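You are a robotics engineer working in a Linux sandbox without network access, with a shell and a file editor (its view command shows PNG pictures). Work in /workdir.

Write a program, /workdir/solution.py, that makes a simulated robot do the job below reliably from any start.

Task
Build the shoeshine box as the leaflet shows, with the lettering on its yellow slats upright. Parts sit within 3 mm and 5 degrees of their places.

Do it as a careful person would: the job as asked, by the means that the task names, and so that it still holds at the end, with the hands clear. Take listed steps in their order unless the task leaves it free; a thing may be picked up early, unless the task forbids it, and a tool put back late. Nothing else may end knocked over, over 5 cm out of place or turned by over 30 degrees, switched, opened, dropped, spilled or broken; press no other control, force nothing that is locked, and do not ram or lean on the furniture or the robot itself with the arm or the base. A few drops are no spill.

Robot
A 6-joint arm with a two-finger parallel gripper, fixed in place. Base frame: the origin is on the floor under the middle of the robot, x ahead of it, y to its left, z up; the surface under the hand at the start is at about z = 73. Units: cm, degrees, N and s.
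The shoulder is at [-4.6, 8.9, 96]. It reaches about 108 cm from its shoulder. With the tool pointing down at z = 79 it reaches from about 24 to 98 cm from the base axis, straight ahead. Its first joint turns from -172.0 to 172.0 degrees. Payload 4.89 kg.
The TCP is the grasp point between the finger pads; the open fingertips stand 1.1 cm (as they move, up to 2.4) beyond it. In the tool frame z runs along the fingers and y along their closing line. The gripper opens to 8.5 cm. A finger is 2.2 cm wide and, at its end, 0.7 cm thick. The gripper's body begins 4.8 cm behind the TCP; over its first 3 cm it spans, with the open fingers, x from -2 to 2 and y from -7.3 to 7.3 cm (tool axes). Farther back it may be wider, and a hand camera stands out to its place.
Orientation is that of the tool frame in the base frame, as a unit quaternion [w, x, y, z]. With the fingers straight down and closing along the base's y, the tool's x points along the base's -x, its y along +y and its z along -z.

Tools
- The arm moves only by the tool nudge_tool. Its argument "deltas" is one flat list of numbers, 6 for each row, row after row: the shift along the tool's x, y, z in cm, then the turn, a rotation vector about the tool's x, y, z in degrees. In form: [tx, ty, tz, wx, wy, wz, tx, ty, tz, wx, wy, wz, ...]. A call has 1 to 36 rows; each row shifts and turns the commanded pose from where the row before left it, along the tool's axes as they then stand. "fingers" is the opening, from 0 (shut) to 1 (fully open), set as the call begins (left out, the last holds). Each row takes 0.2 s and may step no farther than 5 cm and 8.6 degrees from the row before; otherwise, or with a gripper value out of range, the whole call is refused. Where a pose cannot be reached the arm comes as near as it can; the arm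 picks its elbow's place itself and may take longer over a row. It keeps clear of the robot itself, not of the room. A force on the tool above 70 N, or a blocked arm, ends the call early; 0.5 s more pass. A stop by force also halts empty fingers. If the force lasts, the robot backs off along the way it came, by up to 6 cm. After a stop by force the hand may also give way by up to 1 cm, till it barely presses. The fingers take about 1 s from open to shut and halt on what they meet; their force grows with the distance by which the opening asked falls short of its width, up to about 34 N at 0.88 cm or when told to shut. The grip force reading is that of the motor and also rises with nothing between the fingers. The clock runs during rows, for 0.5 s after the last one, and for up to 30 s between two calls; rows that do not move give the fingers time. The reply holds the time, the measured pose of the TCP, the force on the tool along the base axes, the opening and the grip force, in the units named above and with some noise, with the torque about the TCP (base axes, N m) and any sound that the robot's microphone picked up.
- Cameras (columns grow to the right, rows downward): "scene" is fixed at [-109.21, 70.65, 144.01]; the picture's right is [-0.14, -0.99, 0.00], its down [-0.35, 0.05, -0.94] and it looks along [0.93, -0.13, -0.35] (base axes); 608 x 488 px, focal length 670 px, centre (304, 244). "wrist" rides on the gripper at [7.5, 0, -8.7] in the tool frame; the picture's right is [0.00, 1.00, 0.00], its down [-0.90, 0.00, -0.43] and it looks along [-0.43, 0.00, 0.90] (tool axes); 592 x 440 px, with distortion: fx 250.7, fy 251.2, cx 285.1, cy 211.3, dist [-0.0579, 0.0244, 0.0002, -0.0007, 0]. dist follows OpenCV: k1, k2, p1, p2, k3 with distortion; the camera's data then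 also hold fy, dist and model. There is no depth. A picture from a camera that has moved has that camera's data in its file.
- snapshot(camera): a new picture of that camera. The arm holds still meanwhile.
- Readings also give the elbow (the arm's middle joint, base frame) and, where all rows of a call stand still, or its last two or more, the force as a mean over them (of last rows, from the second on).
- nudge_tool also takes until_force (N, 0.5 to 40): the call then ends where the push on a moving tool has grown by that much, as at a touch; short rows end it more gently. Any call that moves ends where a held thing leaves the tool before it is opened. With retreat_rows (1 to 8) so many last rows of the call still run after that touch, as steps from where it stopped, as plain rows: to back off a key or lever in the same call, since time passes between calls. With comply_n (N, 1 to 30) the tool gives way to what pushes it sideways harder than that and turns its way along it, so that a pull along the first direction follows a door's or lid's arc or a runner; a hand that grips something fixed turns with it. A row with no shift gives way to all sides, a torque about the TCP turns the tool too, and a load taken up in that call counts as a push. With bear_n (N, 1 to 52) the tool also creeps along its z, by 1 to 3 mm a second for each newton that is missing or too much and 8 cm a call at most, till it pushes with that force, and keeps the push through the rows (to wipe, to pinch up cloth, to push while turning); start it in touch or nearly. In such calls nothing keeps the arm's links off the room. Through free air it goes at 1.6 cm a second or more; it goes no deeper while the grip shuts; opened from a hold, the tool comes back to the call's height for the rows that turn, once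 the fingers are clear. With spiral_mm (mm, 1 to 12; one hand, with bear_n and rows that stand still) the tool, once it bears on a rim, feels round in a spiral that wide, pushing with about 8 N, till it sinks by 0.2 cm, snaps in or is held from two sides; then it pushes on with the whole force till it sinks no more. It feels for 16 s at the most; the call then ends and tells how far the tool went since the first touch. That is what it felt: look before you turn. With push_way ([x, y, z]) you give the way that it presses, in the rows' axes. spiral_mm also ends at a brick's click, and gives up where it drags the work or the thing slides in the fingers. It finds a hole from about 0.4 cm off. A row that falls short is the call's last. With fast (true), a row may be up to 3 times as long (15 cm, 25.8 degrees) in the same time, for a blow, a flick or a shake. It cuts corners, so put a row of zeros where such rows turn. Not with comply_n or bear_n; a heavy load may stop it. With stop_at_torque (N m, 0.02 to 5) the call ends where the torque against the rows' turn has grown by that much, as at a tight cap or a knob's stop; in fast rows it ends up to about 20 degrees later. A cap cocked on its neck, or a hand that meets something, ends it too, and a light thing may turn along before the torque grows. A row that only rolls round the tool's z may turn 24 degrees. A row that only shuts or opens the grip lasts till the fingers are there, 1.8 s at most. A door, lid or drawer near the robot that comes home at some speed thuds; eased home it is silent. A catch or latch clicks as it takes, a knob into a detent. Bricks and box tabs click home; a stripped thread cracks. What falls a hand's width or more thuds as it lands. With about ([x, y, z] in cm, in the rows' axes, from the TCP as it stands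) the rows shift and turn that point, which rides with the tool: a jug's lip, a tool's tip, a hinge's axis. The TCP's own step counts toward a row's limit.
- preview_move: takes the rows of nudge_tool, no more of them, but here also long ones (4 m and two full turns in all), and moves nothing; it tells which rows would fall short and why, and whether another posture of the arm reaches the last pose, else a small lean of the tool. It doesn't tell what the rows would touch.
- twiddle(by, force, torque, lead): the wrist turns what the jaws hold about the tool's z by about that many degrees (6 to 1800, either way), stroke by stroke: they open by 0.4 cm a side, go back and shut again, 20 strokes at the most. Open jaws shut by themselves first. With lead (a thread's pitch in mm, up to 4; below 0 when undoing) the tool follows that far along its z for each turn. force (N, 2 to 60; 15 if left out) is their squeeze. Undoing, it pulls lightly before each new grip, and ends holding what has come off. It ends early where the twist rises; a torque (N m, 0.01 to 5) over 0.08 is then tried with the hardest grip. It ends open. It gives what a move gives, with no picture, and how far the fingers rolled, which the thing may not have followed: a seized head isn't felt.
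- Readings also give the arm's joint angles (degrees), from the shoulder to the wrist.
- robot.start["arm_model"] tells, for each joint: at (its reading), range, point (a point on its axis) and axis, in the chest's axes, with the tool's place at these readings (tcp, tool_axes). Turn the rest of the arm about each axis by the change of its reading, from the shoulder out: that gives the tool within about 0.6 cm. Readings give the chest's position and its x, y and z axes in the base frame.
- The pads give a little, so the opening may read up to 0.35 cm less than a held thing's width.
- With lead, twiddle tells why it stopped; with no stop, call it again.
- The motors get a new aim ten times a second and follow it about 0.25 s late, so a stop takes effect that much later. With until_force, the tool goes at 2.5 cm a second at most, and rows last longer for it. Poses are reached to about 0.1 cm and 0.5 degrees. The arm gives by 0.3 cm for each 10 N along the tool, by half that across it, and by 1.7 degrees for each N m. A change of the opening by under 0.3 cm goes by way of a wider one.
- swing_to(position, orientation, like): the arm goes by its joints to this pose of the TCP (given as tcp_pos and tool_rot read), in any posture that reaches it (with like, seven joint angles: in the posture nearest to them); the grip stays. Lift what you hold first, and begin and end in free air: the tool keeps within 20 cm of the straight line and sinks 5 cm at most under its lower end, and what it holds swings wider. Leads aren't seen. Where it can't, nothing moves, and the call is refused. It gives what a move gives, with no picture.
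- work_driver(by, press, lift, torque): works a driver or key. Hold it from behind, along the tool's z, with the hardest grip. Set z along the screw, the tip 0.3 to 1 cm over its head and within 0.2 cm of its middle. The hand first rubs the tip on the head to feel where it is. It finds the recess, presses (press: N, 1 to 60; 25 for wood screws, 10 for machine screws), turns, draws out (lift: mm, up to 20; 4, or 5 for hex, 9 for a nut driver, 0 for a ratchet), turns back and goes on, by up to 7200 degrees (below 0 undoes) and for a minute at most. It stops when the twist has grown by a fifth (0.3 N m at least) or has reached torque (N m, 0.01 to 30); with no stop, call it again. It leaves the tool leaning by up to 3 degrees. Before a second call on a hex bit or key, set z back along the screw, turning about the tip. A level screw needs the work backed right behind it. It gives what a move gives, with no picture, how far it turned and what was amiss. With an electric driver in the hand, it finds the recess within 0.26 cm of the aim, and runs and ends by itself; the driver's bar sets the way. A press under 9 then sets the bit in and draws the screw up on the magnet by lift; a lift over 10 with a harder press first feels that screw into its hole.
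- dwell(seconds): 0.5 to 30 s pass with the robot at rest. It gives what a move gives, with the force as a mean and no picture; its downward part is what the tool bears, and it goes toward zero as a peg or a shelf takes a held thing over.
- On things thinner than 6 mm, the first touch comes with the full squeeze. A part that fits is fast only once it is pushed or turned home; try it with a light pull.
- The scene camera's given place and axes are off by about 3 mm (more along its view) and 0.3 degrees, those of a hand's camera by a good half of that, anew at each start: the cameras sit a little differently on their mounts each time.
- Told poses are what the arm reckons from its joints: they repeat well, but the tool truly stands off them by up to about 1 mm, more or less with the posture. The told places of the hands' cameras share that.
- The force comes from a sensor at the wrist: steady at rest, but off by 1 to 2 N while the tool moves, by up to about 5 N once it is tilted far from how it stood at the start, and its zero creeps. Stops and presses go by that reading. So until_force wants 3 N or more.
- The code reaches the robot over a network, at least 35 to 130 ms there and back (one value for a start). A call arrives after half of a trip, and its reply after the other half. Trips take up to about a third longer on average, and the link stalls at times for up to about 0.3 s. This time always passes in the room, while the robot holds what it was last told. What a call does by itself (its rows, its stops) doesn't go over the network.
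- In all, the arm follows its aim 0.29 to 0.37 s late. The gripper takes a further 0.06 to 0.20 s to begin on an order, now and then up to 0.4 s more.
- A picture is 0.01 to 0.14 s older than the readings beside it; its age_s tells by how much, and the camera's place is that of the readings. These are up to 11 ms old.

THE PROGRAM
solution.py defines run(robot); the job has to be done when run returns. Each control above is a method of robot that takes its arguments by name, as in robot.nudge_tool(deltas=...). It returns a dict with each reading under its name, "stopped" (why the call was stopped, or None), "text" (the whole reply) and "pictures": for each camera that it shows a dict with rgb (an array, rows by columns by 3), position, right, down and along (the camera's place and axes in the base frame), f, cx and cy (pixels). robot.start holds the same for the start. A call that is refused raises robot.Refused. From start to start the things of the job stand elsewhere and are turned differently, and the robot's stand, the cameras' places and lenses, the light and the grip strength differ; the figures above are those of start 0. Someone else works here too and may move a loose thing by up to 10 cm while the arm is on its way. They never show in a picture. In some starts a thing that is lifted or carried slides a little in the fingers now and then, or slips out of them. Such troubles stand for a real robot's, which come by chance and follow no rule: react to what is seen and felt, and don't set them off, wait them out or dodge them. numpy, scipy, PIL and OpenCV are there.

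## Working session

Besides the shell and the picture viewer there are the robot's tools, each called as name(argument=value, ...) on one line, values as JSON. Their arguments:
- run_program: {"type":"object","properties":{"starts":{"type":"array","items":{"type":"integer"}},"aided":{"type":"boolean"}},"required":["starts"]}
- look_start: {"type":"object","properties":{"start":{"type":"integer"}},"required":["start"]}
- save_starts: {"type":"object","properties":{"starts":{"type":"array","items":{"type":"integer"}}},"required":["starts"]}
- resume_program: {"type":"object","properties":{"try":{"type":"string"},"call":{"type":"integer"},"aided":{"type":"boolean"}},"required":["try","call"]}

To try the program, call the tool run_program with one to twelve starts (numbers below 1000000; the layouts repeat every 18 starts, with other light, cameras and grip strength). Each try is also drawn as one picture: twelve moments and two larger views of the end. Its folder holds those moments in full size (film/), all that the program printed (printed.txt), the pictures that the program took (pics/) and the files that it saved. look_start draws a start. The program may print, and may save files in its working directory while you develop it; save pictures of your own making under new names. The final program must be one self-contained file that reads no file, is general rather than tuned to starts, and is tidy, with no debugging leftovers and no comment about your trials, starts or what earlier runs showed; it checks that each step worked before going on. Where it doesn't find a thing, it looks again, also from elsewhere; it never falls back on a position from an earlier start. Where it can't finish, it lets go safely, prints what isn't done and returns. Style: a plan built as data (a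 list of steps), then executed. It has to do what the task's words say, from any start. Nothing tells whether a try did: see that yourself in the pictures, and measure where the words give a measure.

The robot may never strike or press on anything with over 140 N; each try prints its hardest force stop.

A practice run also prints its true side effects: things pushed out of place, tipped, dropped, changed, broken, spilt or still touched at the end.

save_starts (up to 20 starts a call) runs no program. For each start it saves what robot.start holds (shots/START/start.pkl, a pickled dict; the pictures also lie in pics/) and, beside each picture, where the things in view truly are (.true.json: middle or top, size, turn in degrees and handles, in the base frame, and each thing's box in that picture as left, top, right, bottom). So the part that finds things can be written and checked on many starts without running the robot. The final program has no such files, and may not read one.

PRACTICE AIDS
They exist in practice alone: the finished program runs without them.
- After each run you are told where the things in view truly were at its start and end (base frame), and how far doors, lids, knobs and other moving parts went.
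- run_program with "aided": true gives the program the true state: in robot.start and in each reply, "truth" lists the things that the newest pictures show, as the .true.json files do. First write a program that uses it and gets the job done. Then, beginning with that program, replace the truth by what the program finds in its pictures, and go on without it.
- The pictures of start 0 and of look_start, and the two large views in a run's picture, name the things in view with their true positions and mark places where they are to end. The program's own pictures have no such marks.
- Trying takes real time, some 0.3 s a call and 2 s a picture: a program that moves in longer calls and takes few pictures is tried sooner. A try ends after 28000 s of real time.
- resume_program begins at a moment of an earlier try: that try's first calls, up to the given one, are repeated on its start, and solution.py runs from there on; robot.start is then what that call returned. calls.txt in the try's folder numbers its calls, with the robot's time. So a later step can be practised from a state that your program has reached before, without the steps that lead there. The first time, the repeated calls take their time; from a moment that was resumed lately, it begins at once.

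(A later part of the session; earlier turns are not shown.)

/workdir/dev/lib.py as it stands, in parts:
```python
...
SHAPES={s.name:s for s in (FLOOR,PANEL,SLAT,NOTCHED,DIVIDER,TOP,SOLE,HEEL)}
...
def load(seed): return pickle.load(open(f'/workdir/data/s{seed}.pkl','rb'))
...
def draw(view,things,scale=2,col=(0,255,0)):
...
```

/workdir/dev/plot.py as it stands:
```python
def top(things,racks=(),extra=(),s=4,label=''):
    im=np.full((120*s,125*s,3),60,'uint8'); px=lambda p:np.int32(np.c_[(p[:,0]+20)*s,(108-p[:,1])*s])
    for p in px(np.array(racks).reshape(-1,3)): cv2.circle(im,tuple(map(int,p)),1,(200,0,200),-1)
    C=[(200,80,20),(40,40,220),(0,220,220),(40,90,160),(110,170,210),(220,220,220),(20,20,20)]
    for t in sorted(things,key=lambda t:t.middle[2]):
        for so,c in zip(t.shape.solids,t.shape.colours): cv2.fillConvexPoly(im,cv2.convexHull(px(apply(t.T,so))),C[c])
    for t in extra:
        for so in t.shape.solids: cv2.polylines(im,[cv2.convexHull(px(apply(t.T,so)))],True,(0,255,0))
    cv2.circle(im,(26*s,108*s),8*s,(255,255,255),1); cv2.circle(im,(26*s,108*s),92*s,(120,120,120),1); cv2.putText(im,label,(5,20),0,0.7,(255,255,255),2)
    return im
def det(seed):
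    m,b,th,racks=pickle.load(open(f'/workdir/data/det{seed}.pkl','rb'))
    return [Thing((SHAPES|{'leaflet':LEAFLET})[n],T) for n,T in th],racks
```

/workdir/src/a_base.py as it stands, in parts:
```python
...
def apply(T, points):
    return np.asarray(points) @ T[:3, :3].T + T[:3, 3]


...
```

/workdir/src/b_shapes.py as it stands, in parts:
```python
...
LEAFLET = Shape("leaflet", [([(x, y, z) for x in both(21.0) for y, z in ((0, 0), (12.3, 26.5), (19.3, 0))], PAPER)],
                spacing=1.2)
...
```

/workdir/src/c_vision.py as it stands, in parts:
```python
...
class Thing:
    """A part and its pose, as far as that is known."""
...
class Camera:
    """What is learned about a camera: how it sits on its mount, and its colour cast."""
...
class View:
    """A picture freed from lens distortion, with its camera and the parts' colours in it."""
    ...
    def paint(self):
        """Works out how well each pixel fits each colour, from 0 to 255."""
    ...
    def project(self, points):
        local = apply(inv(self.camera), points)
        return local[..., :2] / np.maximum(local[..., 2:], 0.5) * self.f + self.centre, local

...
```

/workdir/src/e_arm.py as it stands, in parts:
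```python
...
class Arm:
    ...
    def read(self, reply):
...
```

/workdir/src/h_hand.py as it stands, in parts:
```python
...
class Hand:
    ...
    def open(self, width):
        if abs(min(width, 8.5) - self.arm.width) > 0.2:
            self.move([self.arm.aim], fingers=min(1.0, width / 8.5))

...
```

```bash
cd /workdir && cat dev/debug.py dev/lib.py dev/build.sh dev/t5.py
```

```text
# ================= development hooks
import pickle, time, traceback
np.set_printoptions(precision=2, suppress=True, linewidth=200)
_log, _moves = open("log.txt", "w"), open("moves.txt", "w")
_state = dict(calls=0, last={}, shots=[], t0=time.process_time(), shop=None)


def trace(*words):
    print(f"[{_state['calls']}]", *words, file=_log, flush=True)


def note(*words):
    trace("NOTE", *words)
    print(*words, flush=True)


_KEYS = {"stopped", "text", "time", "tcp_pos", "tool_rot", "force", "mean force", "ft_torque", "gripper_width", "gripper_force", "joint angles", "elbow",
         "joints allow a turn about the tool's z of", "chest position", "chest axes", "truth", "pictures", "taken"}


class Spy:
    def __init__(self, robot):
        self._r = robot
        self.start, self.Refused = robot.start, robot.Refused

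    def __getattr__(self, name):
        def call(**k):
            reply = getattr(self._r, name)(**k)
            _state["calls"] += 1
            if "tcp_pos" in reply:
                w, x, y, z = reply["tool_rot"]
                _state["tool"] = pose(reply["tcp_pos"], Rotation.from_quat([x, y, z, w]).as_matrix())
                print(_state["calls"], reply["time"], len(k.get("deltas", [])) // 6, {a: round(b, 2) for a, b in k.items() if a != "deltas"}, reply["tcp_pos"], reply.get("mean force", reply["force"]),
                      reply["ft_torque"], reply["gripper_width"], (reply["stopped"] or "")[:45], file=_moves, flush=True)
            extra = {key: v for key, v in reply.items() if key not in _KEYS and name != "preview_move" and not key.startswith("stopped")}
            if extra or reply.get("stopped"):
                trace("STOP", extra or "", (reply.get("stopped") or "")[:50], reply.get("tcp_pos"), reply.get("force"))
            for t in reply.get("truth") or []:
                if t["name"] in ("leaflet", "white tray"):
                    continue
                known = _state["last"].setdefault(t["name"], [])
                entry = (t["centre"], t["yaw"], t["tilt"])
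                if not any(np.abs(np.subtract(e[0], entry[0])).max() < 0.25 and abs(e[2] - entry[2]) < 2.5 and abs(wrap(e[1] - entry[1])) < 2.5 for e in known):
                    shop = _state["shop"]
                    if shop.room.table.any():
                        mine = [th for th in shop.room.things if th.shape.name == t["name"]]
                        poses = [Thing(th.shape, _state['tool'] @ shop.hand.grip.hold) if th is shop.hand.held else th for th in mine]
                        d = min((np.subtract(t["centre"], th.middle) for th in poses), key=np.linalg.norm, default=np.ones(3) * 99)
                        if np.linalg.norm(d) > 0.25 and np.abs(d - _state.get("d", 0)).max() > 0.25:
                            trace("TRUTH", t["name"], *entry, "off", d.round(2))
                        _state["d"] = d
                    known.append(entry)
            return reply
        return call


def _wrap(owner, name, before=None, after=None):
    inner = getattr(owner, name) if not isinstance(owner, dict) else owner[name]

    def outer(*a, **k):
        memo = before(*a, **k) if before else None
        result = None
        try:
            result = inner(*a, **k)
            return result
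        finally:
            if after:
                after(memo, result, *a, **k)
    owner.__setitem__(name, outer) if isinstance(owner, dict) else setattr(owner, name, outer)


def _delta(A, B, shape):
    return (apply(B, shape.middle) - apply(A, shape.middle)).round(2), np.degrees(rotvec(B @ inv(A))).round(1)


def _q(thing, views):
    return [(round(float(q), 2), n) for q, n in (agreement(thing, [v], _state["shop"].room.things) for v in views)]


def _save(memo, view, eyes, camera="wrist"):
    _state["shots"].append(dict(call=_state["calls"], camera=camera, told=view.told, f=view.f, centre=view.centre, tool=view.tool, width=view.width,
                                jpg=cv2.imencode(".jpg", np.uint8(view.image.clip(0, 255)), [cv2.IMWRITE_JPEG_QUALITY, 96])[1], clear=np.packbits(view.clear),
                                mount=view.device.mount.copy(), balance=view.device.balance.copy(),
                                things=[(t.shape.name, t.T.copy(), t is eyes.hand.held) for t in eyes.room.things]))
    _state.setdefault("states", {})[_state["calls"]] = _dump()


def _dump():
    shop = _state["shop"]
    room, hand = shop.room, shop.hand
    return dict(parts=[(p.shape.name, p.T, p.lost, p.moves, p.doubts) for p in room.parts], leaflet=room.leaflet.T, bumps=list(room.bumps),
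                built={s.name: room.parts.index(p) for s, p in room.built.items()}, aim=shop.arm.aim, origin=shop.origin,
                held=hand.held and (room.parts.index(hand.held), dict(vars(hand.grip))))


def _job(memo, job, room, step):
    if job:
        trace(step.name, "JOB", "insert" if job.step else "lean" if job.ledge is not None else "park", job.thing.shape.name, job.thing.middle.round(1), "tilt", round(tilt(job.thing.T)),
              "cost", round(job.grip.cost, 1), "w", job.grip.width, round(job.grip.opening, 1), "slant", round(slant(job.thing.T @ job.grip.hand)), f"{time.process_time() - memo:.0f}s")


_wrap(Workshop, "__init__", after=lambda m, r, shop, robot: _state.update(shop=shop))
_wrap(Eyes, "look", after=_save)
_wrap(globals(), "next_job", lambda *a: time.process_time(), _job)
_wrap(Eyes, "confirm", lambda e, th, *a: th.T, lambda T, r, e, th, views, *a: trace("  confirm", th.shape.name, _q(th, views), *_delta(T, th.T, th.shape)))
_wrap(Eyes, "check_load", lambda e, v: e.hand.grip.hold, lambda H, r, e, views: trace("  load", _q(e.hand.held, views), *_delta(H, e.hand.grip.hold, e.hand.held.shape), "bite", round(e.hand.grip.bite, 2)))
_wrap(Eyes, "fit_box", after=lambda m, r, e, *a, **k: (r[0] < 0.55 or gap(r[2], e.room.floor.T)[0] > 0.15) and trace("  box", round(r[0], 2), r[1], *_delta(e.room.floor.T, r[2], FLOOR)))
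_wrap(Eyes, "sits", after=lambda m, r, e, step, part, views: trace("  sits", step.name, r, _q(part, views), *_delta(e.room.floor.T @ step.seat, part.T, part.shape)))
_wrap(Eyes, "check_loose", lambda e, *a: [(p, p.T) for p in e.room.loose],
      lambda m, r, e, views, *a: [trace("  loose", p.shape.name, p.lost, _q(p, views), *_delta(T, p.T, p.shape)) for p, T in m if p.lost or p.T is not T])
_wrap(Eyes, "recognise", lambda e, *a: [p for p in e.room.parts if p.lost],
      lambda m, r, e, shape, att, cloud, views, least: [trace("  found", p.shape.name, p.middle.round(1), round(heading(p.T[:3, 0])), "up", p.T[2, :3].round(2), round(agreement(p, views, e.room.things)[0], 2))
                                                        for p in m if not p.lost and e.room.table.any()])
_wrap(Eyes, "survey", after=lambda m, r, e: trace("survey", len(e.room.things), [(c.mount[:3, 3].round(2), np.degrees(rotvec(c.mount)).round(2)) for c in e.cameras.values()]))
_wrap(Hand, "press", after=lambda m, r, hand, goal: trace("  press", r is not None and round(r, 2), hand.arm.force, hand.arm.torque))
_wrap(Hand, "close_on", after=lambda m, r, hand, th, grip: trace("  closed", hand.arm.width, hand.arm.force, (inv(th.T @ grip.hand) @ hand.arm.tool)[:3, 3].round(2)))
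for _name in ("set_down", "stand_up", "let_go", "inspect"):
    _wrap(Workshop, _name, lambda *a, _name=_name: trace(" ", _name))
_run = run


def run(robot):
    try:
        _run(Spy(robot))
    except Exception:
        note(traceback.format_exc()[-900:])
    trace("cpu", round(time.process_time() - _state["t0"]), "pictures", len(_state["shots"]))
    pickle.dump(_state["shots"], open("shots.pkl", "wb"))
    room = _state["shop"].room
    pickle.dump((_state["states"], room.table, room.racks, {k: (c.mount, c.balance) for k, c in _state["shop"].eyes.cameras.items()}), open("states.pkl", "wb"))
import glob,sys,pickle,json,time,os
os.environ.setdefault('OPENBLAS_NUM_THREADS','1')
for _f in sorted(glob.glob('/workdir/src/*.py')): exec(compile(open(_f).read(),_f,'exec'))
cv2.setNumThreads(1)
sys.path.insert(0,'/workdir/dev'); from mont import mont
np.set_printoptions(precision=3,suppress=True,linewidth=170)
SHAPES={s.name:s for s in (FLOOR,PANEL,SLAT,NOTCHED,DIVIDER,TOP,SOLE,HEEL)}
SEEDS=[4]+[s for s in range(18,36) if s!=22]
def load(seed): return pickle.load(open(f'/workdir/data/s{seed}.pkl','rb'))
def truths(S):
    out=[]
    for s in S:
        for t in s['truth'] or []:
            if not any(o['name']==t['name'] and np.linalg.norm(np.subtract(o['centre'],t['centre']))<1 for o in out): out.append(t)
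    return out
def draw(view,things,scale=2,col=(0,255,0)):
    im=cv2.resize(np.clip(view.image[:,:,::-1],0,255).astype('uint8'),None,fx=scale,fy=scale,interpolation=cv2.INTER_CUBIC)
    things=[t for t in things if t.T is not None]
    for th in things:
        e=visible_edges(view,th,[o for o in things if o is not th])
        uv,_=view.project(apply(th.T,th.shape.edge[e[0]]))
        for (u,v),s in zip(uv,e[1]): cv2.circle(im,(int(((u+.5)*scale-.5)*16),int(((v+.5)*scale-.5)*16)),10,col if s else (255,0,255),-1,cv2.LINE_AA,4)
    return im
cd /workdir; cat src/*.py dev/debug.py "$@" > solution.py; python3 -c "
import ast;ast.parse(open('solution.py').read())"
exec(open('/workdir/dev/lib.py').read()); exec(open('/workdir/dev/plot.py').read())
class R: pass
def mkroom(seed):
    r=R(); r.start=pickle.load(open(f'/workdir/shots/{seed%18}/start.pkl','rb'))
    room=Room(Arm(r)); things,racks=det(seed)
    room.parts=[t for t in things if t.shape is not LEAFLET]; room.leaflet=[t for t in things if t.shape is LEAFLET][0]
    for t in room.parts: t.T=max((t.T@f for f in t.shape.flips),key=lambda T:round(T[2,2],1))
    room.map_table(racks); return room
def gs(room,job):
    g=job.grip; return f"{rate_grips(room,job.thing)[all_grips(job.thing.shape).index(g)]:.1f}"
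def play(room,steps,out,extra):
    for step in steps:
        for k in range(7):
            try: job=next_job(room,step)
            except Trouble as e: out.append(f'FAIL {step.name}'); return
            th=job.thing; tool=th.T@job.grip.hand; c=gs(room,job)
            if job.step:
                hold=next(job.grip.hold@f for f in step.shape.flips if can_seat(room,step,th,job.grip.hold@f,job.grip.width))
                goal=raised(room.floor.T@step.seat@step.way[0],HOVER)@inv(hold)
            else: goal=raised(job.goal,3)@inv(job.grip.hold)
            try: room.route(raised(tool,3.5),goal,[job.grip.width]*2,th,job.grip.hold)
            except Trouble: out.append('NOROUTE')
            if job.step:
                room.install(step,th); out.append(c); break
            th.moves+=1
            if job.ledge is not None: th.T=job.ledge@STOOD_UP; out.append(f'[lean {th.shape.name} {c} at {apply(inv(room.floor.T),job.ledge[:3,3]).round()[:2]}]')
            else: th.T=job.goal; out.append(f'[park {th.shape.name} {c} tilt {tilt(th.T):.0f}]')
            extra.append(Thing(th.shape,th.T))
        else: out.append('LOOP'); return
if __name__=='__main__':
  for seed in map(int,sys.argv[1:]):
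    room=mkroom(seed); t0=time.time(); out=[]; extra=[]; first=[Thing(t.shape,t.T) for t in room.things]
    play(room,PLAN,out,extra)
    print(seed,f'{time.time()-t0:.0f}s',*out,flush=True)
    j,i=np.nonzero(room.racks|(~room.table&ndimage.binary_dilation(room.table)))
    cv2.imwrite(f'/workdir/v/p{seed}.png',top(first,np.c_[LOW+CELL*np.c_[i,j],0*i],extra,label=str(seed)))
```

```bash
cd /workdir && cut -c1-210 runs/014_start20/log.txt | head -90; echo ======; cut -c1-210 runs/014_start28/log.txt | head -70
```

```text
[23] survey 14 [(array([-0.04,  0.05,  0.15]), array([0.14, 0.03, 0.26])), (array([-0.13, -0.02,  0.34]), array([0.26, 0.03, 0.2 ]))]
[23] first end panel JOB insert end panel [57.2 27.3 81.3] tilt 0 cost 0.0 w 1.2 3.2 slant 0 3s
[26]   confirm end panel [(0.69, 179)] [-0.04  0.04 -0.04] [0.1 0.2 0.1]
[29]   confirm end panel [(0.59, 175)] [ 0.01 -0.02  0.  ] [-0.   0.2 -0. ]
[33]   closed 1.2 [-0.22 -0.41  0.53] [ 0.07 -0.04  0.05]
[36]   load [(0.64, 74), (0.77, 127)] [ 0.01 -0.05  0.03] [-0.2 -0.1 -0.1] bite 3.51
[37] TRUTH end panel [52.5, 42.6, 92.9] 162.0 0 off [-0.05  0.04 -0.41]
[40]   load [(0.46, 115), (0.85, 214)] [0.01 0.06 0.46] [0.2 0.1 0.2] bite 3.05
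[45]   press -0.01 [-1.12 -1.12  9.3 ] [-0.02  0.16  0.02]
[50]   sits first end panel True [(0.51, 207), (0.85, 186)] [-0.07 -0.02 -0.04] [-0.  -0.2 -0. ]
[50] second end panel JOB insert end panel [62.4 22.  81.3] tilt 0 cost 0.0 w 1.2 3.2 slant 0 1s
[54]   confirm end panel [(0.55, 216)] [-0.    0.01  0.01] [0.1 0.1 0. ]
[57]   confirm end panel [(0.49, 212)] [0.   0.01 0.  ] [ 0.   0.1 -0.1]
[61]   closed 1.2 [0.14 0.44 0.32] [ 0.05 -0.03  0.07]
[64]   load [(0.45, 110), (0.77, 127)] [ 0.03 -0.05  0.04] [-0.2  0.2 -0.1] bite 3.53
[65] TRUTH end panel [32.2, 49.0, 101.9] -18.0 0 off [-0.13 -0.01 -0.4 ]
[68]   load [(0.43, 114), (0.83, 132)] [-0.03 -0.01  0.39] [ 0.1 -0.1 -0.1] bite 3.14
[74]   press -0.16 [ 1.62  1.65 12.22] [-0.14  0.09  0.06]
[79]   box 0.15 359.0 [-0.09 -0.01 -0.  ] [-0.  -0.  -0.3]
[79]   box 0.01 62.0 [-0.63  0.23  0.01] [-0.  -0.  -1.4]
[79]   sits second end panel False [(0.13, 184), (0.15, 149)] [ 0.18 -0.03  0.5 ] [ 0.  -0.4 -0.5]
[88]   sits second end panel False [(0.17, 223), (0.09, 208), (0.08, 147), (0.01, 169)] [ 0.13 -0.01  0.36] [-0.  -0.6  0.3]
[88] NOTE second end panel: the end panel does not sit in its place
[88]   let_go
[97]   box 0.19 969.0 [-0.01 -0.01 -0.04] [ 0.1 -0.  -0.6]
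[97]   box 0.01 242.0 [-0.32  0.2   0.  ] [-0.  -0.  -1.5]
[97]   box 0.01 242.0 [-0.3  0.2  0. ] [-0.  -0.  -1.5]
[97]   box 0.0 32.0 [ 0.19 -0.18  0.  ] [  0.  -0. 179.]
[97]   found end panel [32.3 49.  81.3] -18 up [0. 0. 1.] 0.59
[105]   box 0.14 1091.0 [-0.18  0.07 -0.02] [-0.   0.  -0.6]
[105]   box 0.02 239.0 [-0.54  0.25  0.  ] [-0.  -0.  -1.1]
[105]   box 0.02 238.0 [-0.52  0.24  0.  ] [-0.  -0.  -1.1]
[105]   box 0.0 41.0 [-0.2   0.21  0.  ] [-0.  -0.  -1.1]
[113]   box 0.14 1314.0 [-0.17  0.07 -0.03] [-0.1 -0.  -0.5]
[113]   box 0.03 191.0 [-0.47  0.21  0.  ] [-0.  -0.  -1.2]
[113]   box 0.03 191.0 [-0.46  0.21  0.  ] [-0.  -0.  -1.2]
[113]   box 0.01 36.0 [-0.29  0.18  0.  ] [-0.  -0.  -1.4]
[135]   box 0.16 5998.0 [-0.18  0.06 -0.06] [-0.2 -0.  -0.6]
[135]   box 0.02 1679.0 [-0.5   0.23 -0.01] [ 0.  -0.  -1.4]
[135]   box 0.02 1678.0 [-0.5   0.23 -0.01] [-0.  -0.  -1.4]
[135]   box 0.0 225.0 [-0.45  0.27  0.  ] [-0.  -0.  -1.7]
[151]   box 0.16 7245.0 [-0.2   0.07 -0.06] [-0.1  0.  -0.6]
[151]   box 0.01 2363.0 [-0.48  0.21 -0.02] [ 0.  -0.  -1.5]
[151]   box 0.01 2363.0 [-0.48  0.21 -0.02] [ 0.  -0.  -1.5]
[151]   box 0.01 303.0 [-0.51  0.26  0.  ] [ 0.   0.  -1.9]
[151] NOTE second end panel: the floor board is not to be found
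[151]   let_go
[160]   box 0.14 658.0 [ 0.14 -0.04 -0.01] [-0.  -0.  -0.8]
[160]   box 0.01 338.0 [ 0.7  -0.14  0.01] [-0.  -0.  -1.4]
[160]   box 0.01 338.0 [ 0.69 -0.12  0.01] [-0.  -0.  -1.4]
[168]   box 0.13 1312.0 [-0.2   0.1  -0.02] [-0.  -0.  -0.6]
[168]   box 0.04 192.0 [-0.45  0.24  0.  ] [-0.  -0.  -1.3]
[168]   box 0.04 192.0 [-0.44  0.23  0.  ] [-0.  -0.  -1.3]
[168]   box 0.02 36.0 [-0.35  0.22  0.  ] [-0.  -0.  -1.5]
[190]   box 0.14 4746.0 [-0.2   0.09 -0.05] [-0.2  0.1 -0.6]
[190]   box 0.01 1559.0 [-0.53  0.26 -0.  ] [-0.  -0.  -1.5]
[190]   box 0.01 1559.0 [-0.53  0.26 -0.  ] [-0.  -0.  -1.5]
[190]   box 0.0 190.0 [-0.53  0.32  0.  ] [-0.   0.  -1.9]
[206]   box 0.15 6013.0 [-0.24  0.09 -0.05] [-0.1  0.1 -0.7]
[206]   box 0.01 2243.0 [-0.49  0.23 -0.01] [-0.  -0.  -1.6]
[206]   box 0.01 2243.0 [-0.49  0.24 -0.01] [-0.  -0.  -1.6]
[206]   box 0.01 269.0 [-0.54  0.3   0.  ] [-0.  0. -2.]
[206] NOTE second end panel: the floor board is not to be found
[206]   let_go
[215]   box 0.14 671.0 [ 0.11 -0.05 -0.01] [-0.  -0.  -0.8]
[215] second end panel JOB park divider [69.  40.9 77.6] tilt 0 cost 0.0 w 0.6 2.6 slant 0 0s
[220]   confirm divider [(0.77, 82)] [-0.03  0.03 -0.01] [-0.1 -0.1  0.1]
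[223]   confirm divider [(0.69, 82)] [ 0.02  0.   -0.  ] [0. 0. 0.]
[227]   closed 0.61 [ 0.28 -0.2   0.5 ] [-0.05 -0.01  0.08]
[230]   load [(0.48, 38), (0.81, 58)] [-0.03  0.02  0.08] [0.1 0.8 0.1] bite 2.4
[230]   set_down
[232] TRUTH divider [58.4, 58.6, 91.9] -75.0 1 off [-0.08  0.03 -0.63]
[233] TRUTH divider [58.4, 58.6, 79.4] -75.0 1 off [-0.1   0.03 -1.11]
[235]   load [(0.61, 52), (0.85, 64)] [-0.04 -0.02  0.98] [-0.  -0.8 -0. ] bite 1.42
[240] STOP  stopped in row 9: the force on the tool changed by [58.54, 58.52, 82.36] [0.3, -0.2, 0.8]
[244]   confirm divider [(0.79, 82)] [0.12 0.03 0.02] [-0.   0.  -0.3]
[244] second end panel JOB park divider [58.6 58.5 77.1] tilt 0 cost 0.0 w 0.6 2.6 slant 0 0s
[247]   confirm divider [(0.78, 82)] [0.02 0.03 0.  ] [-0.1 -0.  -0. ]
[250]   confirm divider [(0.77, 82)] [-0.   -0.01  0.01] [ 0.  -0.   0.1]
[254]   closed 0.61 [ 0.53 -0.27  0.43] [ 0.01 -0.05 -0.01]
[257]   load [(0.49, 38), (0.82, 63)] [-0.02 -0.    0.01] [-0.  -0.2  0. ] bite 2.38
[257]   set_down
[261] STOP  stopped in row 10: the force on the tool changed b [58.58, 58.54, 81.29] [0.8, -0.2, 0.6]
[265]   confirm divider [(0.79, 82)] [ 0.02  0.02 -0.01] [-0.  -0.3 -0.3]
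[265] second end panel JOB park divider [72.4 37.5 77.7] tilt 1 cost 0.0 w 0.6 2.6 slant 1 0s
[270]   confirm divider [(0.76, 82)] [-0.03  0.04  0.01] [-0.2 -0.1 -0. ]
[270]   loose divider False [(0.74, 104)] [-0.1   0.02  0.12] [-1.4  0.6 -0.3]
[273]   confirm divider [(0.71, 82)] [ 0.01 -0.   -0.  ] [0. 0. 0.]
[277]   closed 0.61 [-0.52  1.05  0.51] [-0.02 -0.02 -0.15]
[280]   load [(0.52, 38), (0.79, 64)] [-0.03  0.02  0.07] [ 0.1 -0.   0.1] bite 2.19
======
[23] survey 14 [(array([0.01, 0.11, 0.17]), array([ 0.01, -0.19,  0.1 ])), (array([-0.1 ,  0.05, -0.28]), array([-0.16,  0.19,  0.33]))]
[23] first end panel JOB insert end panel [53.5 16.8 81.3] tilt 0 cost 0.0 w 1.2 3.2 slant 0 4s
[26]   confirm end panel [(0.52, 215)] [0.   0.01 0.04] [ 0.1  0.2 -0.1]
[29]   confirm end panel [(0.48, 213)] [-0.02 -0.02  0.01] [-0.1  0.1  0.1]
[33]   closed 1.19 [-0.58  0.19  0.53] [ 0.1  -0.1  -0.02]
[36]   load [(0.59, 77), (0.73, 128)] [ 0.06 -0.03  0.14] [-0.1 -0.3 -0. ] bite 3.34
[40]   load [(0.4, 110), (0.8, 114)] [-0.02  0.05 -0.1 ] [0.1 0.6 0. ] bite 3.44
[48]   press -0.05 [-1.72 -1.23 13.71] [-0.05  0.06  0.03]
[53]   sits first end panel True [(0.47, 214), (0.85, 101)] [-0.08  0.01 -0.01] [0.  0.1 0.2]
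[53] second end panel JOB insert end panel [58.8 11.5 81.2] tilt 0 cost 0.0 w 1.2 3.2 slant 0 1s
[58]   confirm end panel [(0.5, 214)] [-0.   -0.01  0.09] [-0.1  0.4 -0.2]
[61]   confirm end panel [(0.57, 173)] [-0.02  0.01  0.03] [ 0.1 -0.   0.1]
[65]   closed 1.19 [ 0.2  -0.16  0.2 ] [-0.08  0.04 -0.  ]
[66] STOP  stopped in row 8: the held thing left the tool; th [58.44, 11.86, 93.31] [0.4, -0.2, -0.7]
[67] NOTE second end panel: the end panel slipped out of the fingers
[67]   let_go
[77]   found end panel [58.7 11.5 81.3] -45 up [0. 0. 1.] 0.68
[77] second end panel JOB insert end panel [58.7 11.5 81.3] tilt 0 cost 0.0 w 1.2 3.2 slant 0 1s
[80]   confirm end panel [(0.5, 215)] [ 0.03 -0.01  0.07] [-0.1  0.1 -0.3]
[83]   confirm end panel [(0.57, 176)] [-0.03 -0.   -0.  ] [ 0. -0. -0.]
[87]   closed 1.19 [-0.32 -0.1   0.76] [-0.06 -0.03  0.02]
[90]   load [(0.45, 115), (0.76, 127)] [-0.01  0.01  0.08] [-0.1  0.2  0.2] bite 3.44
[94]   load [(0.42, 112), (0.89, 187)] [-0.1  -0.06 -0.02] [-0.2  0.  -0.6] bite 3.46
[94]   box 0.17 231.0 [-0.12 -0.13  0.  ] [0.1 0.  0.8]
[94]   box 0.05 143.0 [-0.45 -0.36  0.  ] [0.1 0.  2.2]
[102]   box 0.17 1068.0 [ 0.12  0.09 -0.01] [0.  0.  0.5]
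[102]   box 0.01 975.0 [ 0.38  0.11 -0.  ] [0.1 0.  1.3]
[102]   box 0.01 975.0 [ 0.38  0.11 -0.  ] [0.1 0.  1.2]
[102]   box 0.0 535.0 [0.28 0.13 0.  ] [0.1 0.  1.7]
[124]   box 0.17 4210.0 [ 0.12  0.1  -0.05] [ 0.1 -0.   0.5]
[124]   box 0.01 3386.0 [0.24 0.18 0.  ] [0.1 0.  1.9]
[124]   box 0.01 3385.0 [0.24 0.18 0.  ] [0.  0.  1.9]
[124]   box 0.0 1759.0 [0.26 0.23 0.  ] [0. 0. 2.]
[135] TRUTH end panel [45.6, 18.6, 111.6] 165.0 0 off [ 0.04  0.02 -0.44]
[140]   box 0.19 5673.0 [ 0.11  0.1  -0.06] [ 0.  -0.   0.6]
[140]   box 0.01 4883.0 [0.25 0.22 0.  ] [0. 0. 2.]
[140]   box 0.01 4884.0 [0.25 0.22 0.  ] [0. 0. 2.]
[140]   box 0.0 3051.0 [0.24 0.25 0.  ] [-0.   0.   2.2]
[140] NOTE second end panel: the floor board is not to be found
[140]   let_go
[140]   set_down
[141] TRUTH end panel [58.8, 11.5, 110.8] -45.0 0 off [-0.11  0.02 -1.3 ]
[145]   load [(0.67, 81), (0.71, 127)] [0.13 0.03 1.36] [ 0.2 -0.2  0.3] bite 2.11
[148] STOP  stopped in row 11: the force on the tool changed b [58.47, 11.82, 89.74] [0.7, 0.0, 1.3]
[152]   confirm end panel [(0.58, 171)] [ 0.02 -0.05  0.09] [ 0.1 -0.2  0.4]
[161]   box 0.04 608.0 [0.07 0.   0.  ] [0.  0.1 0.4]
[161]   box 0.0 699.0 [0.43 0.09 0.  ] [0.1 0.  0.2]
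[161]   box 0.0 701.0 [0.42 0.07 0.  ] [0.1 0.  0.2]
[161]   box 0.0 626.0 [0.29 0.02 0.  ] [0.1 0.  0.8]
[169]   box 0.16 1140.0 [ 0.05  0.03 -0.03] [0.  0.  0.4]
[169]   box 0.03 541.0 [0.17 0.08 0.  ] [0.1 0.  1.3]
[169]   box 0.03 541.0 [0.16 0.08 0.  ] [0.1 0.  1.3]
[169]   box 0.02 327.0 [0.19 0.13 0.  ] [0.1 0.  1.7]
[191]   box 0.14 4236.0 [ 0.06  0.04 -0.05] [-0.  -0.   0.5]
[191]   box 0.01 2809.0 [0.21 0.12 0.  ] [0.1 0.1 1.3]
[191]   box 0.01 2812.0 [0.21 0.12 0.  ] [0.1 0.1 1.3]
[191]   box 0.0 1902.0 [0.21 0.12 0.01] [0.  0.  1.7]
[207]   box 0.13 5630.0 [ 0.05  0.05 -0.04] [-0.1 -0.1  0.5]
[207]   box 0.01 3995.0 [0.2  0.16 0.  ] [0.  0.  1.5]
[207]   box 0.01 3995.0 [0.21 0.15 0.  ] [0.  0.1 1.5]
[207]   box 0.0 3055.0 [0.22 0.14 0.01] [0.  0.1 2. ]
[207] NOTE second end panel: the floor board is not to be found
[207]   let_go
[216]   box 0.06 610.0 [ 0.12 -0.04  0.  ] [0.  0.1 0.3]
[216]   box 0.0 713.0 [0.38 0.04 0.  ] [0.1 0.  0.2]
[216]   box 0.0 712.0 [0.34 0.04 0.  ] [0.1 0.  0.2]
[216]   box 0.0 644.0 [0.24 0.04 0.  ] [0.1 0.  1.2]
[224]   box 0.17 1135.0 [ 0.05  0.02 -0.03] [ 0.  -0.   0.3]
[224] NOTE solution.py", line 1797, in search
    self.review(views[-4:], place, 23.0, 0.45)
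```

```bash
cd /workdir && for s in 18 21 25 30; do echo "====== $s"; grep -v "  box 0.[012]" runs/014_start$s/log.txt | cut -c1-200 | head -48; done
```

```text
====== 18
[23] survey 14 [(array([-0.16, -0.01, -0.07]), array([-0.02, -0.08,  0.01])), (array([-0.28, -0.16,  0.07]), array([-0.04, -0.13, -0.  ]))]
[23] first end panel JOB lean yellow slat [35.7 51.1 73.4] tilt 90 cost 1.8 w 3.5 4.7 slant 0 1s
[26]   confirm yellow slat [(0.95, 124)] [ 0.08  0.01 -0.02] [-0.3  0.3 -0. ]
[29]   confirm yellow slat [(0.94, 102)] [-0.04 -0.02 -0.02] [ 0.1 -0.2  0. ]
[33]   closed 3.52 [ 0.04  0.46 -0.14] [ 0.05 -0.05  0.01]
[36]   load [(0.88, 40), (0.93, 90)] [ 0.02  0.01 -0.01] [ 0.1 -0.4 -0.1] bite 0.62
[36]   stand_up
[39]   load [(0.88, 41), (0.88, 73)] [ 0.04  0.07 -0.  ] [ 0.2  0.1 -0.1] bite 0.65
[44] TRUTH yellow slat [40.0, 51.9, 74.2] 35.0 56 off [ 0.02  0.02 -0.36]
[49]   confirm yellow slat [(0.91, 82)] [-0.02  0.01 -0.12] [1.  0.6 0.1]
[51] TRUTH yellow slat [40.5, 51.2, 74.8] 35.0 7 off [ 0.5  -0.68  0.67]
[54]   confirm yellow slat [(0.93, 74)] [-0.02  0.06 -0.08] [ 0.5  0.1 -0.1]
[54] first end panel JOB park yellow slat [40.4 51.3 74.7] tilt 0 cost 0.8 w 0.8 2.8 slant 0 2s
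[59]   confirm yellow slat [(0.94, 108)] [-0.02  0.04  0.03] [-0.2  0.1 -0.2]
[62]   confirm yellow slat [(0.48, 107)] [ 0.02 -0.02 -0.06] [ 0.2 -0.3  0.2]
[62] NOTE first end panel: the yellow slat is not where it was
[62]   let_go
[72]   found yellow slat [40.4 51.4 74.7] 35 up [-0.    0.01  1.  ] 0.94
[72] first end panel JOB park yellow slat [40.4 51.4 74.7] tilt 0 cost 0.8 w 0.8 2.8 slant 0 1s
[76]   confirm yellow slat [(0.93, 108)] [ 0.03 -0.02  0.01] [ 0.1 -0.   0. ]
[79]   confirm yellow slat [(0.93, 108)] [-0.02  0.01  0.02] [-0. -0.  0.]
[83]   closed 0.79 [0.5  0.51 0.33] [-0.08  0.04 -0.11]
[86]   load [(0.88, 45), (0.94, 106)] [0.01 0.03 0.03] [ 0.  -0.1  0.1] bite 1.55
[86]   set_down
[90]   load [(0.89, 50), (0.9, 61)] [0.01 0.   0.01] [ 0.1 -0.  -0. ] bite 1.54
[93] STOP  stopped in row 11: the force on the tool changed b [70.87, 46.58, 77.37] [0.5, 0.3, 0.6]
[97]   confirm yellow slat [(0.94, 108)] [-0.02  0.04  0.03] [-0.1 -0.3  0.2]
[97] first end panel JOB insert end panel [60.5 23.8 81.3] tilt 0 cost 0.0 w 1.2 3.2 slant 0 3s
[101]   confirm end panel [(0.58, 217)] [ 0.02  0.03 -0.04] [0.1 0.2 0. ]
[104]   confirm end panel [(0.52, 214)] [ 0.01 -0.   -0.01] [-0.1 -0.  -0. ]
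[108]   closed 1.21 [0.55 0.45 0.59] [ 0.   -0.06  0.08]
[111]   load [(0.47, 111), (0.74, 131)] [ 0.01 -0.   -0.02] [-0.1 -0.   0.1] bite 3.6
[115]   load [(0.44, 110), (0.85, 204)] [-0.11  0.01  0.01] [ 0.2 -0.   0. ] bite 3.59
[118] STOP  stopped in row 7: the force on the tool changed by [55.1, 30.41, 89.46] [0.5, -0.6, 1.2]
[120] STOP  stopped in row 4: the force on the tool changed by [55.11, 30.39, 89.47] [-0.2, -0.3, 0.8]
[122] STOP  stopped in row 4: the force on the tool changed by [55.11, 30.4, 89.46] [0.1, 0.1, 0.1]
[124] STOP  stopped in row 4: the force on the tool changed by [55.11, 30.38, 89.47] [-0.1, 0.4, 0.5]
[126] STOP  stopped in row 4: the force on the tool changed by [55.1, 30.4, 89.46] [0.0, 0.5, -0.5]
[128] STOP  stopped in row 4: the force on the tool changed by [55.11, 30.39, 89.46] [-0.1, -0.1, -0.1]
[130] STOP  stopped in row 4: the force on the tool changed by [55.12, 30.4, 89.46] [-0.3, 0.2, -0.1]
[132] STOP  stopped in row 4: the force on the tool changed by [55.12, 30.38, 89.46] [-0.1, 1.1, 0.5]
[134] STOP  stopped in row 4: the force on the tool changed by [55.11, 30.4, 89.46] [-0.8, 0.1, 1.0]
[136] STOP  stopped in row 5: the force on the tool changed by [55.12, 30.37, 89.47] [-0.4, 0.2, 0.5]
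[138] STOP  stopped in row 4: the force on the tool changed by [55.1, 30.4, 89.46] [0.7, 0.2, 0.3]
[140] STOP  stopped in row 4: the force on the tool changed by [55.1, 30.4, 89.46] [0.3, 0.4, 0.6]
[142] STOP  stopped in row 5: the force on the tool changed by [55.1, 30.38, 89.46] [-0.2, -0.1, 0.6]
[144] STOP  stopped in row 4: the force on the tool changed by [55.11, 30.39, 89.46] [-0.4, 0.0, 0.5]
[145]   press 1.11 [-0.39 -0.3   0.14] [-0.04  0.03 -0.03]
====== 21
[23] survey 14 [(array([-0.02,  0.16, -0.49]), array([0.11, 0.15, 0.08])), (array([-0.02,  0.06,  0.04]), array([ 0.21, -0.23,  0.06]))]
[23] first end panel JOB park sole tread [48.7 78.4 74.2] tilt 24 cost 6.2 w 5.7 8.2 slant 14 5s
[26]   confirm sole tread [(0.6, 189)] [-0.04 -0.02  0.01] [-0.1  0.1 -0.3]
[29]   confirm sole tread [(0.62, 192)] [-0.01 -0.03  0.02] [ 0.  -0.1 -0.1]
[33]   closed 5.73 [0.4  0.28 4.91] [-0.02  0.01 -0.31]
[36]   load [(0.62, 126), (0.74, 54)] [0.03 0.04 0.  ] [-0.8 -0.6 -0. ] bite 0.24
[36]   set_down
[39]   load [(0.66, 130), (0.82, 48)] [ 0.03 -0.04  0.01] [0.2 0.1 0.2] bite 0.23
[45] STOP  stopped in row 10: the force on the tool changed b [55.64, 68.3, 76.31] [0.3, 0.7, 1.7]
[49]   confirm sole tread [(0.58, 189)] [ 0.16 -0.07 -0.35] [ 1.5  2.  -2. ]
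[49] first end panel JOB insert end panel [60.6 31.  81.3] tilt 0 cost 0.0 w 1.2 3.2 slant 0 1s
[54]   confirm end panel [(0.54, 215)] [-0.03  0.03  0.  ] [0.3 0.3 0.1]
[57]   confirm end panel [(0.5, 214)] [-0.02  0.02 -0.  ] [-0.  -0.   0.1]
[61]   closed 1.2 [-0.04  0.53  1.5 ] [-0.02  0.    0.1 ]
[64]   load [(0.48, 113), (0.77, 127)] [ 0.01 -0.    0.  ] [0.1 0.2 0.1] bite 3.6
[68]   load [(0.45, 114), (0.8, 206)] [ 0.07  0.02 -0.  ] [-0.1 -0.1  0. ] bite 3.6
[75]   press -0.02 [-0.7   2.1  14.94] [-0.31  0.22 -0.04]
[80]   sits first end panel True [(0.51, 209), (0.77, 172)] [-0.   -0.01 -0.03] [ 0.1 -0.1  0.2]
[80] second end panel JOB insert end panel [65.9 25.7 81.3] tilt 0 cost 0.0 w 1.2 3.2 slant 0 1s
[84]   confirm end panel [(0.53, 216)] [0.03 0.01 0.02] [-0.1  0.2 -0.1]
[87]   confirm end panel [(0.48, 215)] [-0.01  0.02  0.03] [ 0.2 -0.   0.1]
[91]   closed 1.2 [-0.39  0.93  0.94] [-0.07 -0.08  0.02]
[94]   load [(0.48, 114), (0.77, 127)] [-0.02 -0.03  0.01] [-0.1  0.2 -0. ] bite 3.52
[98]   load [(0.44, 114), (0.67, 129)] [ 0.04 -0.02 -0.05] [-0.1 -0.  -0.1] bite 3.57
[103]   press 0.14 [-2.4  -2.21 14.54] [-0.14  0.14 -0.05]
[108]   sits second end panel False [(0.23, 150), (0.13, 179)] [ 0.13  0.13 -0.15] [ 1.7 -0.7  0.3]
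[117]   sits second end panel False [(0.15, 166), (0.28, 157), (0.05, 179), (0.1, 141)] [ 0.07  0.   -0.37] [ 0.7 -0.5  0.9]
[117] NOTE second end panel: the end panel does not sit in its place
[117]   let_go
[126]   found end panel [35.1 51.6 81.3] -4 up [0. 0. 1.] 0.58
[180] NOTE second end panel: the floor board is not to be found
[180]   let_go
[235] NOTE second end panel: the floor board is not to be found
[235]   let_go
[290] NOTE second end panel: the floor board is not to be found
[290]   let_go
[345] NOTE second end panel: the floor board is not to be found
[345]   let_go
[400] NOTE second end panel: the floor board is not to be found
[400]   let_go
[455] NOTE second end panel: the floor board is not to be found
[455]   let_go
[510] NOTE second end panel: the floor board is not to be found
[510]   let_go
[565] NOTE second end panel: the floor board is not to be found
[565]   let_go
[604] NOTE  self.review(views, np.r_[(LOW + HIGH) / 2, TABLE], 75.0, 0.3)
    ~~~~~~~~~~~^^^^^^^^^^^^^^^^^^^^^^^^^^^^^^^^^^^^^^^^^^^^^^^^^^
====== 25
[23] survey 14 [(array([0.13, 0.03, 0.1 ]), array([-0.03, -0.17, -0.13])), (array([ 0.2 ,  0.04, -0.28]), array([-0.12,  0.04,  0.15]))]
[23] first end panel JOB lean notched slat [ 5.8 67.  74.2] tilt 59 cost 9.6 w 3.5 5.4 slant 1 2s
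[27]   confirm notched slat [(0.85, 134)] [ 0.04 -0.02 -0.02] [-0.   0.3 -0.1]
[30]   confirm notched slat [(0.74, 97)] [-0.   -0.01  0.01] [ 0.1 -0.   0.1]
[33] TRUTH notched slat [5.8, 67.2, 74.7] 45.0 1 off [-0.    0.2   0.52]
[35]   closed 5.36 [-0.03 -0.1   1.08] [0.02 0.09 0.09]
[35] NOTE first end panel: the fingers missed the notched slat
[35]   let_go
[45] first end panel JOB park top board [ 6.  73.5 75.1] tilt 1 cost 1.5 w 5.6 7.6 slant 1 1s
[48]   confirm top board [(0.9, 212)] [0.02 0.   0.03] [-0.2 -0.1 -0.4]
[48]   loose notched slat False [(0.6, 77)] [-0.52  0.55 -0.09] [ 0.9  4.3 -0.4]
[48] NOTE first end panel: things have shifted about the top board
[48]   let_go
[57] first end panel JOB insert end panel [46.4 23.9 81.3] tilt 0 cost 0.0 w 1.2 3.2 slant 0 2s
[61]   confirm end panel [(0.6, 214)] [0.03 0.02 0.01] [ 0.1  0.1 -0. ]
[64]   confirm end panel [(0.51, 211)] [-0.02  0.    0.01] [-0.  -0.   0.1]
[68]   closed 1.19 [ 0.02 -0.13  0.39] [-0.04  0.01 -0.07]
[71]   load [(0.65, 77), (0.74, 128)] [ 0.03 -0.03  0.12] [ 0.1 -0.3 -0.1] bite 3.3
[75]   load [(0.48, 113), (0.89, 203)] [-0.2  -0.   -0.07] [-0.   0.2  0. ] bite 3.37
[84]   press -0.12 [-1.87 -2.13 10.57] [0.09 0.1  0.01]
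[89]   box 0.42 217.0 [ 0.1   0.   -0.01] [-0.  -0.   0.1]
[89]   sits first end panel False [(0.04, 147), (0.05, 139)] [-2.02  2.15  0.44] [ 0.5 -2.3  0.6]
[98]   sits first end panel False [(0.01, 170), (0.01, 183), (0.0, 225), (0.02, 231)] [-2.31  2.02  0.63] [ 1.2 -0.2  0.4]
[98] NOTE first end panel: the end panel does not sit in its place
[98]   let_go
[107]   found end panel [38.2 35.  81.3] 145 up [ 0. -0.  1.] 0.7
[107] second end panel JOB insert end panel [51.7 18.5 81.3] tilt 0 cost 0.0 w 1.2 3.2 slant 0 1s
[110]   confirm end panel [(0.55, 215)] [0.02 0.01 0.01] [0.  0.  0.1]
[113]   confirm end panel [(0.51, 212)] [-0.    0.01  0.01] [-0.   0.  -0.1]
[117]   closed 1.19 [-0.56 -0.11  0.64] [ 0.   -0.1  -0.15]
[120]   load [(0.51, 111), (0.82, 128)] [-0.01 -0.01  0.04] [-0.1  0.4  0.1] bite 3.31
[125]   load [(0.5, 113), (0.86, 129)] [ 0.01  0.01 -0.05] [ 0.  -0.1  0.1] bite 3.36
[130] STOP  stopped in row 6: the force on the tool changed by [18.18, 49.32, 89.75] [0.2, -0.3, 1.2]
[132] STOP  stopped in row 4: the force on the tool changed by [18.18, 49.33, 89.75] [0.2, -0.1, 1.4]
[134] STOP  stopped in row 4: the force on the tool changed by [18.18, 49.33, 89.75] [0.3, 0.2, 1.1]
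[136] STOP  stopped in row 4: the force on the tool changed by [18.18, 49.34, 89.75] [0.0, -0.1, 0.7]
[138] STOP  stopped in row 4: the force on the tool changed by [18.18, 49.35, 89.75] [-0.2, -0.4, 0.8]
[140] STOP  stopped in row 4: the force on the tool changed by [18.18, 49.35, 89.75] [-0.3, -1.0, 1.3]
[142] STOP  stopped in row 4: the force on the tool changed by [18.18, 49.35, 89.75] [-0.3, -0.6, 0.5]
[144] STOP  stopped in row 4: the force on the tool changed by [18.18, 49.36, 89.75] [0.3, -0.9, 1.0]
[146] STOP  stopped in row 4: the force on the tool changed by [18.19, 49.35, 89.75] [0.3, 0.0, 1.3]
[148] STOP  stopped in row 4: the force on the tool changed by [18.19, 49.36, 89.75] [0.3, -0.5, 0.8]
[150] STOP  stopped in row 5: the force on the tool changed by [18.2, 49.34, 89.75] [-0.3, -0.4, 1.1]
[152] STOP  stopped in row 4: the force on the tool changed by [18.2, 49.35, 89.75] [-0.3, 0.4, 0.4]
[154] STOP  stopped in row 4: the force on the tool changed by [18.2, 49.36, 89.75] [0.0, -0.5, 0.3]
[156] STOP  stopped in row 4: the force on the tool changed by [18.2, 49.36, 89.75] [0.1, -0.4, 1.3]
[157]   press 1.0 [ 0.02 -0.37  0.59] [0.05 0.08 0.  ]
[160]   sits second end panel False [(0.01, 200), (0.03, 67)] [ 0.89 -0.56  0.82] [ 0.9 -2.  -0.9]
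====== 30
[23] survey 14 [(array([-0.01,  0.1 ,  0.04]), array([-0.04, -0.03,  0.14])), (array([-0.15,  0.14, -0.2 ]), array([ 0.08,  0.07, -0.23]))]
[23] first end panel JOB lean notched slat [ 5.4 66.5 73.4] tilt 90 cost 2.1 w 3.5 4.7 slant 0 2s
[26]   confirm notched slat [(0.89, 99)] [-0.01 -0.02 -0.01] [ 0.1 -0.1 -0. ]
[29]   confirm notched slat [(0.88, 88)] [-0.02  0.01  0.  ] [ 0.1 -0.2 -0. ]
[33]   closed 3.51 [-1.66  0.49  0.57] [-0.08  0.04  0.03]
[36]   load [(0.88, 61), (0.91, 92)] [ 0.03 -0.12  0.03] [ 0.1  0.2 -0.5] bite 0.62
[36]   stand_up
[40]   load [(0.9, 61), (0.92, 110)] [ 0.09  0.12 -0.03] [-0.5 -0.1  0.1] bite 0.67
[40]   box 0.89 96.0 [-0.17  0.01 -0.01] [-0.  -0.   0.1]
[45] TRUTH notched slat [35.8, 45.8, 74.2] -125.0 58 off [-0.04  0.16 -0.37]
[50]   box 0.73 26.0 [ 0.14 -0.06  0.01] [ 0.  -0.  -0.2]
[50]   confirm notched slat [(0.91, 92)] [-0.12  0.12 -0.11] [ 1.   1.5 -0.1]
[52] TRUTH notched slat [36.5, 45.3, 74.8] -125.0 0 off [ 0.76 -0.39  0.66]
[55]   confirm notched slat [(0.9, 78)] [-0.01  0.04 -0.06] [ 0.1 -0.  -0.3]
[55] first end panel JOB insert end panel [46.4 23.8 81.3] tilt 0 cost 0.0 w 1.2 3.2 slant 0 2s
[59]   confirm end panel [(0.52, 214)] [-0.03  0.03  0.03] [ 0.3  0.4 -0. ]
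[62]   confirm end panel [(0.47, 213)] [-0.03  0.    0.02] [-0.  -0.1  0.1]
[66]   closed 1.2 [ 0.24 -1.3   0.3 ] [ 0.08 -0.01 -0.1 ]
[69]   load [(0.45, 113), (0.78, 128)] [-0.02 -0.01  0.06] [ 0.  -0.1  0.1] bite 3.34
[73]   load [(0.55, 76), (0.78, 107)] [-0.07  0.02  0.16] [ 0.2 -0.7  0.1] bite 3.18
[80]   press -0.23 [ 0.66 -2.76 13.23] [0.19 0.2  0.05]
[85]   sits first end panel False [(0.53, 46), (0.66, 11)] [-0.04  0.01 -0.34] [-0.3 -0.1 -0.7]
[94]   sits first end panel False [(0.56, 42), (0.75, 34), (0.67, 11), (0.6, 78)] [-0.03 -0.03 -0.3 ] [ 0.1 -0.1 -0.5]
[94] NOTE first end panel: the end panel does not sit in its place
[94]   let_go
[103]   box 0.4 276.0 [0.04 0.04 0.03] [ 0.  -0.   0.2]
[103]   found end panel [37.6 31.5 81.2] 55 up [0. 0. 1.] 0.74
[103] second end panel JOB insert end panel [51.7 18.5 81.2] tilt 0 cost 0.0 w 1.2 3.2 slant 0 1s
[107]   confirm end panel [(0.51, 214)] [-0.    0.02  0.06] [-0.   0.4  0. ]
[110]   confirm end panel [(0.48, 211)] [-0.02 -0.01  0.02] [ 0.  0. -0.]
[114]   closed 1.2 [ 0.13 -0.55  0.15] [-0.06 -0.03 -0.04]
[117]   load [(0.63, 77), (0.75, 113)] [ 0.   -0.01  0.02] [-0.1  0.   0.1] bite 3.44
[122]   load [(0.63, 76), (0.85, 167)] [-0.03 -0.03 -0.06] [-0.3 -0.1 -0.3] bite 3.5
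[122]   box 0.49 141.0 [-0.05 -0.05  0.02] [ 0.  -0.   0.1]
[123] STOP  stopped in row 9: the force on the tool changed by [49.89, 48.34, 89.61] [-0.2, -0.2, 0.4]
[128]   load [(0.64, 76), (0.9, 167)] [ 0.03 -0.01 -0.02] [ 0.1 -0.1 -0.2] bite 3.51
[128] NOTE r[0], 2), r[1], *_delta(e.room.floor.T, r[2], FLOOR)))
                                                                                                                                                         ~~~~~~^^^^^^^^^^^^^^^^^^^^^^^^^^^^^
  File "solution.py", line 2150, in _delta
    return (apply(B, shape.middle) - apply(A, shape.middle)).round(2), np.degrees(rotvec(B @ inv(A))).round(1)
                                                                                  ~~~~~~^^^^^^^^^^^^
  File "solution.py", line 41, in rotvec
    return Rotation.from_matrix(R[:3, :3]).as_rotvec()
           ~~~~~~~~~~~~~~~~~~~~^^^^^^^^^^^
  File "scipy/spatial/transform/_rotation.pyx", line 1143, in scipy.spatial.transform._rotation.Rotation.from_matrix
ValueError: Non-positive determinant (left-handed or null coordinate frame) in rotation matrix 0: [[ 0. -0.  0.]
 [-0.  0. -0.]
 [ 0. -0.  0.]].
```

```bash
cd /workdir && cat > dev/show.py <<'EOF'
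# usage: show.py RUN call [call ...]  -> v/show.png with the believed poses drawn
exec(open('/workdir/dev/lib.py').read())
SH=dict(SHAPES,leaflet=LEAFLET)
def mkview(s):
    v=View.__new__(View); v.device=Camera(); v.device.mount=s['mount']; v.device.balance=s['balance']
    v.tool,v.width,v.told,v.f,v.centre=s['tool'],s['width'],s['told'],s['f'],s['centre']
    v.lens=np.array([[v.f,0,v.centre[0]],[0,v.f,v.centre[1]],[0,0,1]])
    v.image=cv2.imdecode(s['jpg'],1).astype(np.float32); v.size=np.array(v.image.shape[1::-1])
    v.clear=np.unpackbits(s['clear'])[:v.size.prod()].reshape(v.size[::-1]); v.paint(); return v
def shots(run): return {s['call']:s for s in pickle.load(open(f'/workdir/runs/{run}/shots.pkl','rb'))}
def things_of(s): return [Thing(SH[n],T) for n,T,h in s['things']]
if __name__=='__main__':
    S=shots(sys.argv[1]); ims=[]; args=sys.argv[2:]
    plain='-p' in args; zoom='-z' in args; args=[a for a in args if a[0]!='-']
    if not args: print([(c,s['camera'][0]) for c,s in S.items()]); sys.exit()
    for a in args:
        c=min(S,key=lambda c:abs(c-int(a))); s=S[c]; v=mkview(s)
        im=draw(v,[] if plain else things_of(s),scale=3 if zoom else 2)
        if s['camera']=='scene':
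            u,w=(v.project(s['tool'][:3,3]-[0,0,8])[0]*(3 if zoom else 2)).astype(int); u=np.clip(u,240,im.shape[1]-240); w=np.clip(w,180,im.shape[0]-180)
            im=im[w-180:w+180,u-240:u+240]
        elif zoom:
            u,w=(v.project(apply(s['tool'],[0,0,4]))[0]*3).astype(int); w=np.clip(w,345,im.shape[0]-345); im=im[w-345:w+345,u-460:u+460]
        im=cv2.resize(im,(800,600) if len(args)<5 else (600,450),interpolation=cv2.INTER_AREA)
        cv2.putText(im,str(c),(5,25),0,0.8,(0,255,255),2); ims.append(im)
    n=2 if len(ims)<5 else 3; n=min(n,len(ims))
    while len(ims)%n: ims.append(ims[0]*0)
    cv2.imwrite('/workdir/v/show.png',np.vstack([np.hstack(ims[i:i+n]) for i in range(0,len(ims),n)]))
EOF
python3 dev/show.py 014_start25 27 30 38 48; sed -n 12,24p runs/014_start25/moves.txt | cut -c1-200
```

```text
24 65.3 21 {} [-1.4, 59.62, 104.12] [0.1, -0.4, 0.2] [0.06, 0.03, 0.03] 8.53 
25 73.5 8 {'until_force': 9.0} [-1.38, 59.65, 86.63] [0.2, -0.5, 0.4] [0.09, 0.05, -0.01] 8.53 
26 74.7 2 {} [-1.45, 59.83, 86.45] [0.6, -0.3, 0.3] [0.03, 0.1, 0.01] 8.53 
28 76.3 1 {'fingers': np.float64(0.63)} [-1.45, 59.82, 86.45] [0.22, -0.31, 0.47] [0.03, 0.03, 0.01] 5.33 
29 77.7 3 {} [-1.44, 59.87, 80.49] [0.2, -0.4, 0.3] [0.07, 0.04, 0.01] 5.33 
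31 80.3 9 {'until_force': 6.0} [-1.43, 59.99, 76.34] [0.1, 0.5, 0.3] [-0.08, 0.03, 0.02] 5.33 
32 82.1 5 {'until_force': 4.0} [-1.49, 60.0, 75.38] [0.2, -0.1, 0.5] [0.02, 0.05, 0.0] 5.33 
33 84.0 1 {'fingers': 0.0} [-1.48, 60.03, 75.49] [0.37, -0.64, 2.13] [0.0, 0.01, -0.04] 0.79 
34 85.4 3 {} [-1.49, 60.04, 75.49] [0.29, -0.33, 2.95] [0.03, -0.02, -0.02] 0.79 
35 87.1 1 {'fingers': np.float64(0.63)} [-1.5, 59.99, 75.42] [-0.03, -0.1, 1.08] [0.0, -0.02, 0.0] 5.36 
36 89.0 6 {} [-1.41, 59.88, 81.45] [-0.1, -0.6, 0.4] [0.09, 0.02, -0.01] 5.36 
37 94.4 23 {} [-5.35, 64.63, 94.94] [0.06, -0.32, -0.06] [0.06, 0.01, 0.0] 5.36 
38 96.0 1 {'fingers': 1.0} [-5.35, 64.63, 94.94] [0.02, -0.28, 0.04] [0.08, 0.02, 0.0] 8.53 
```

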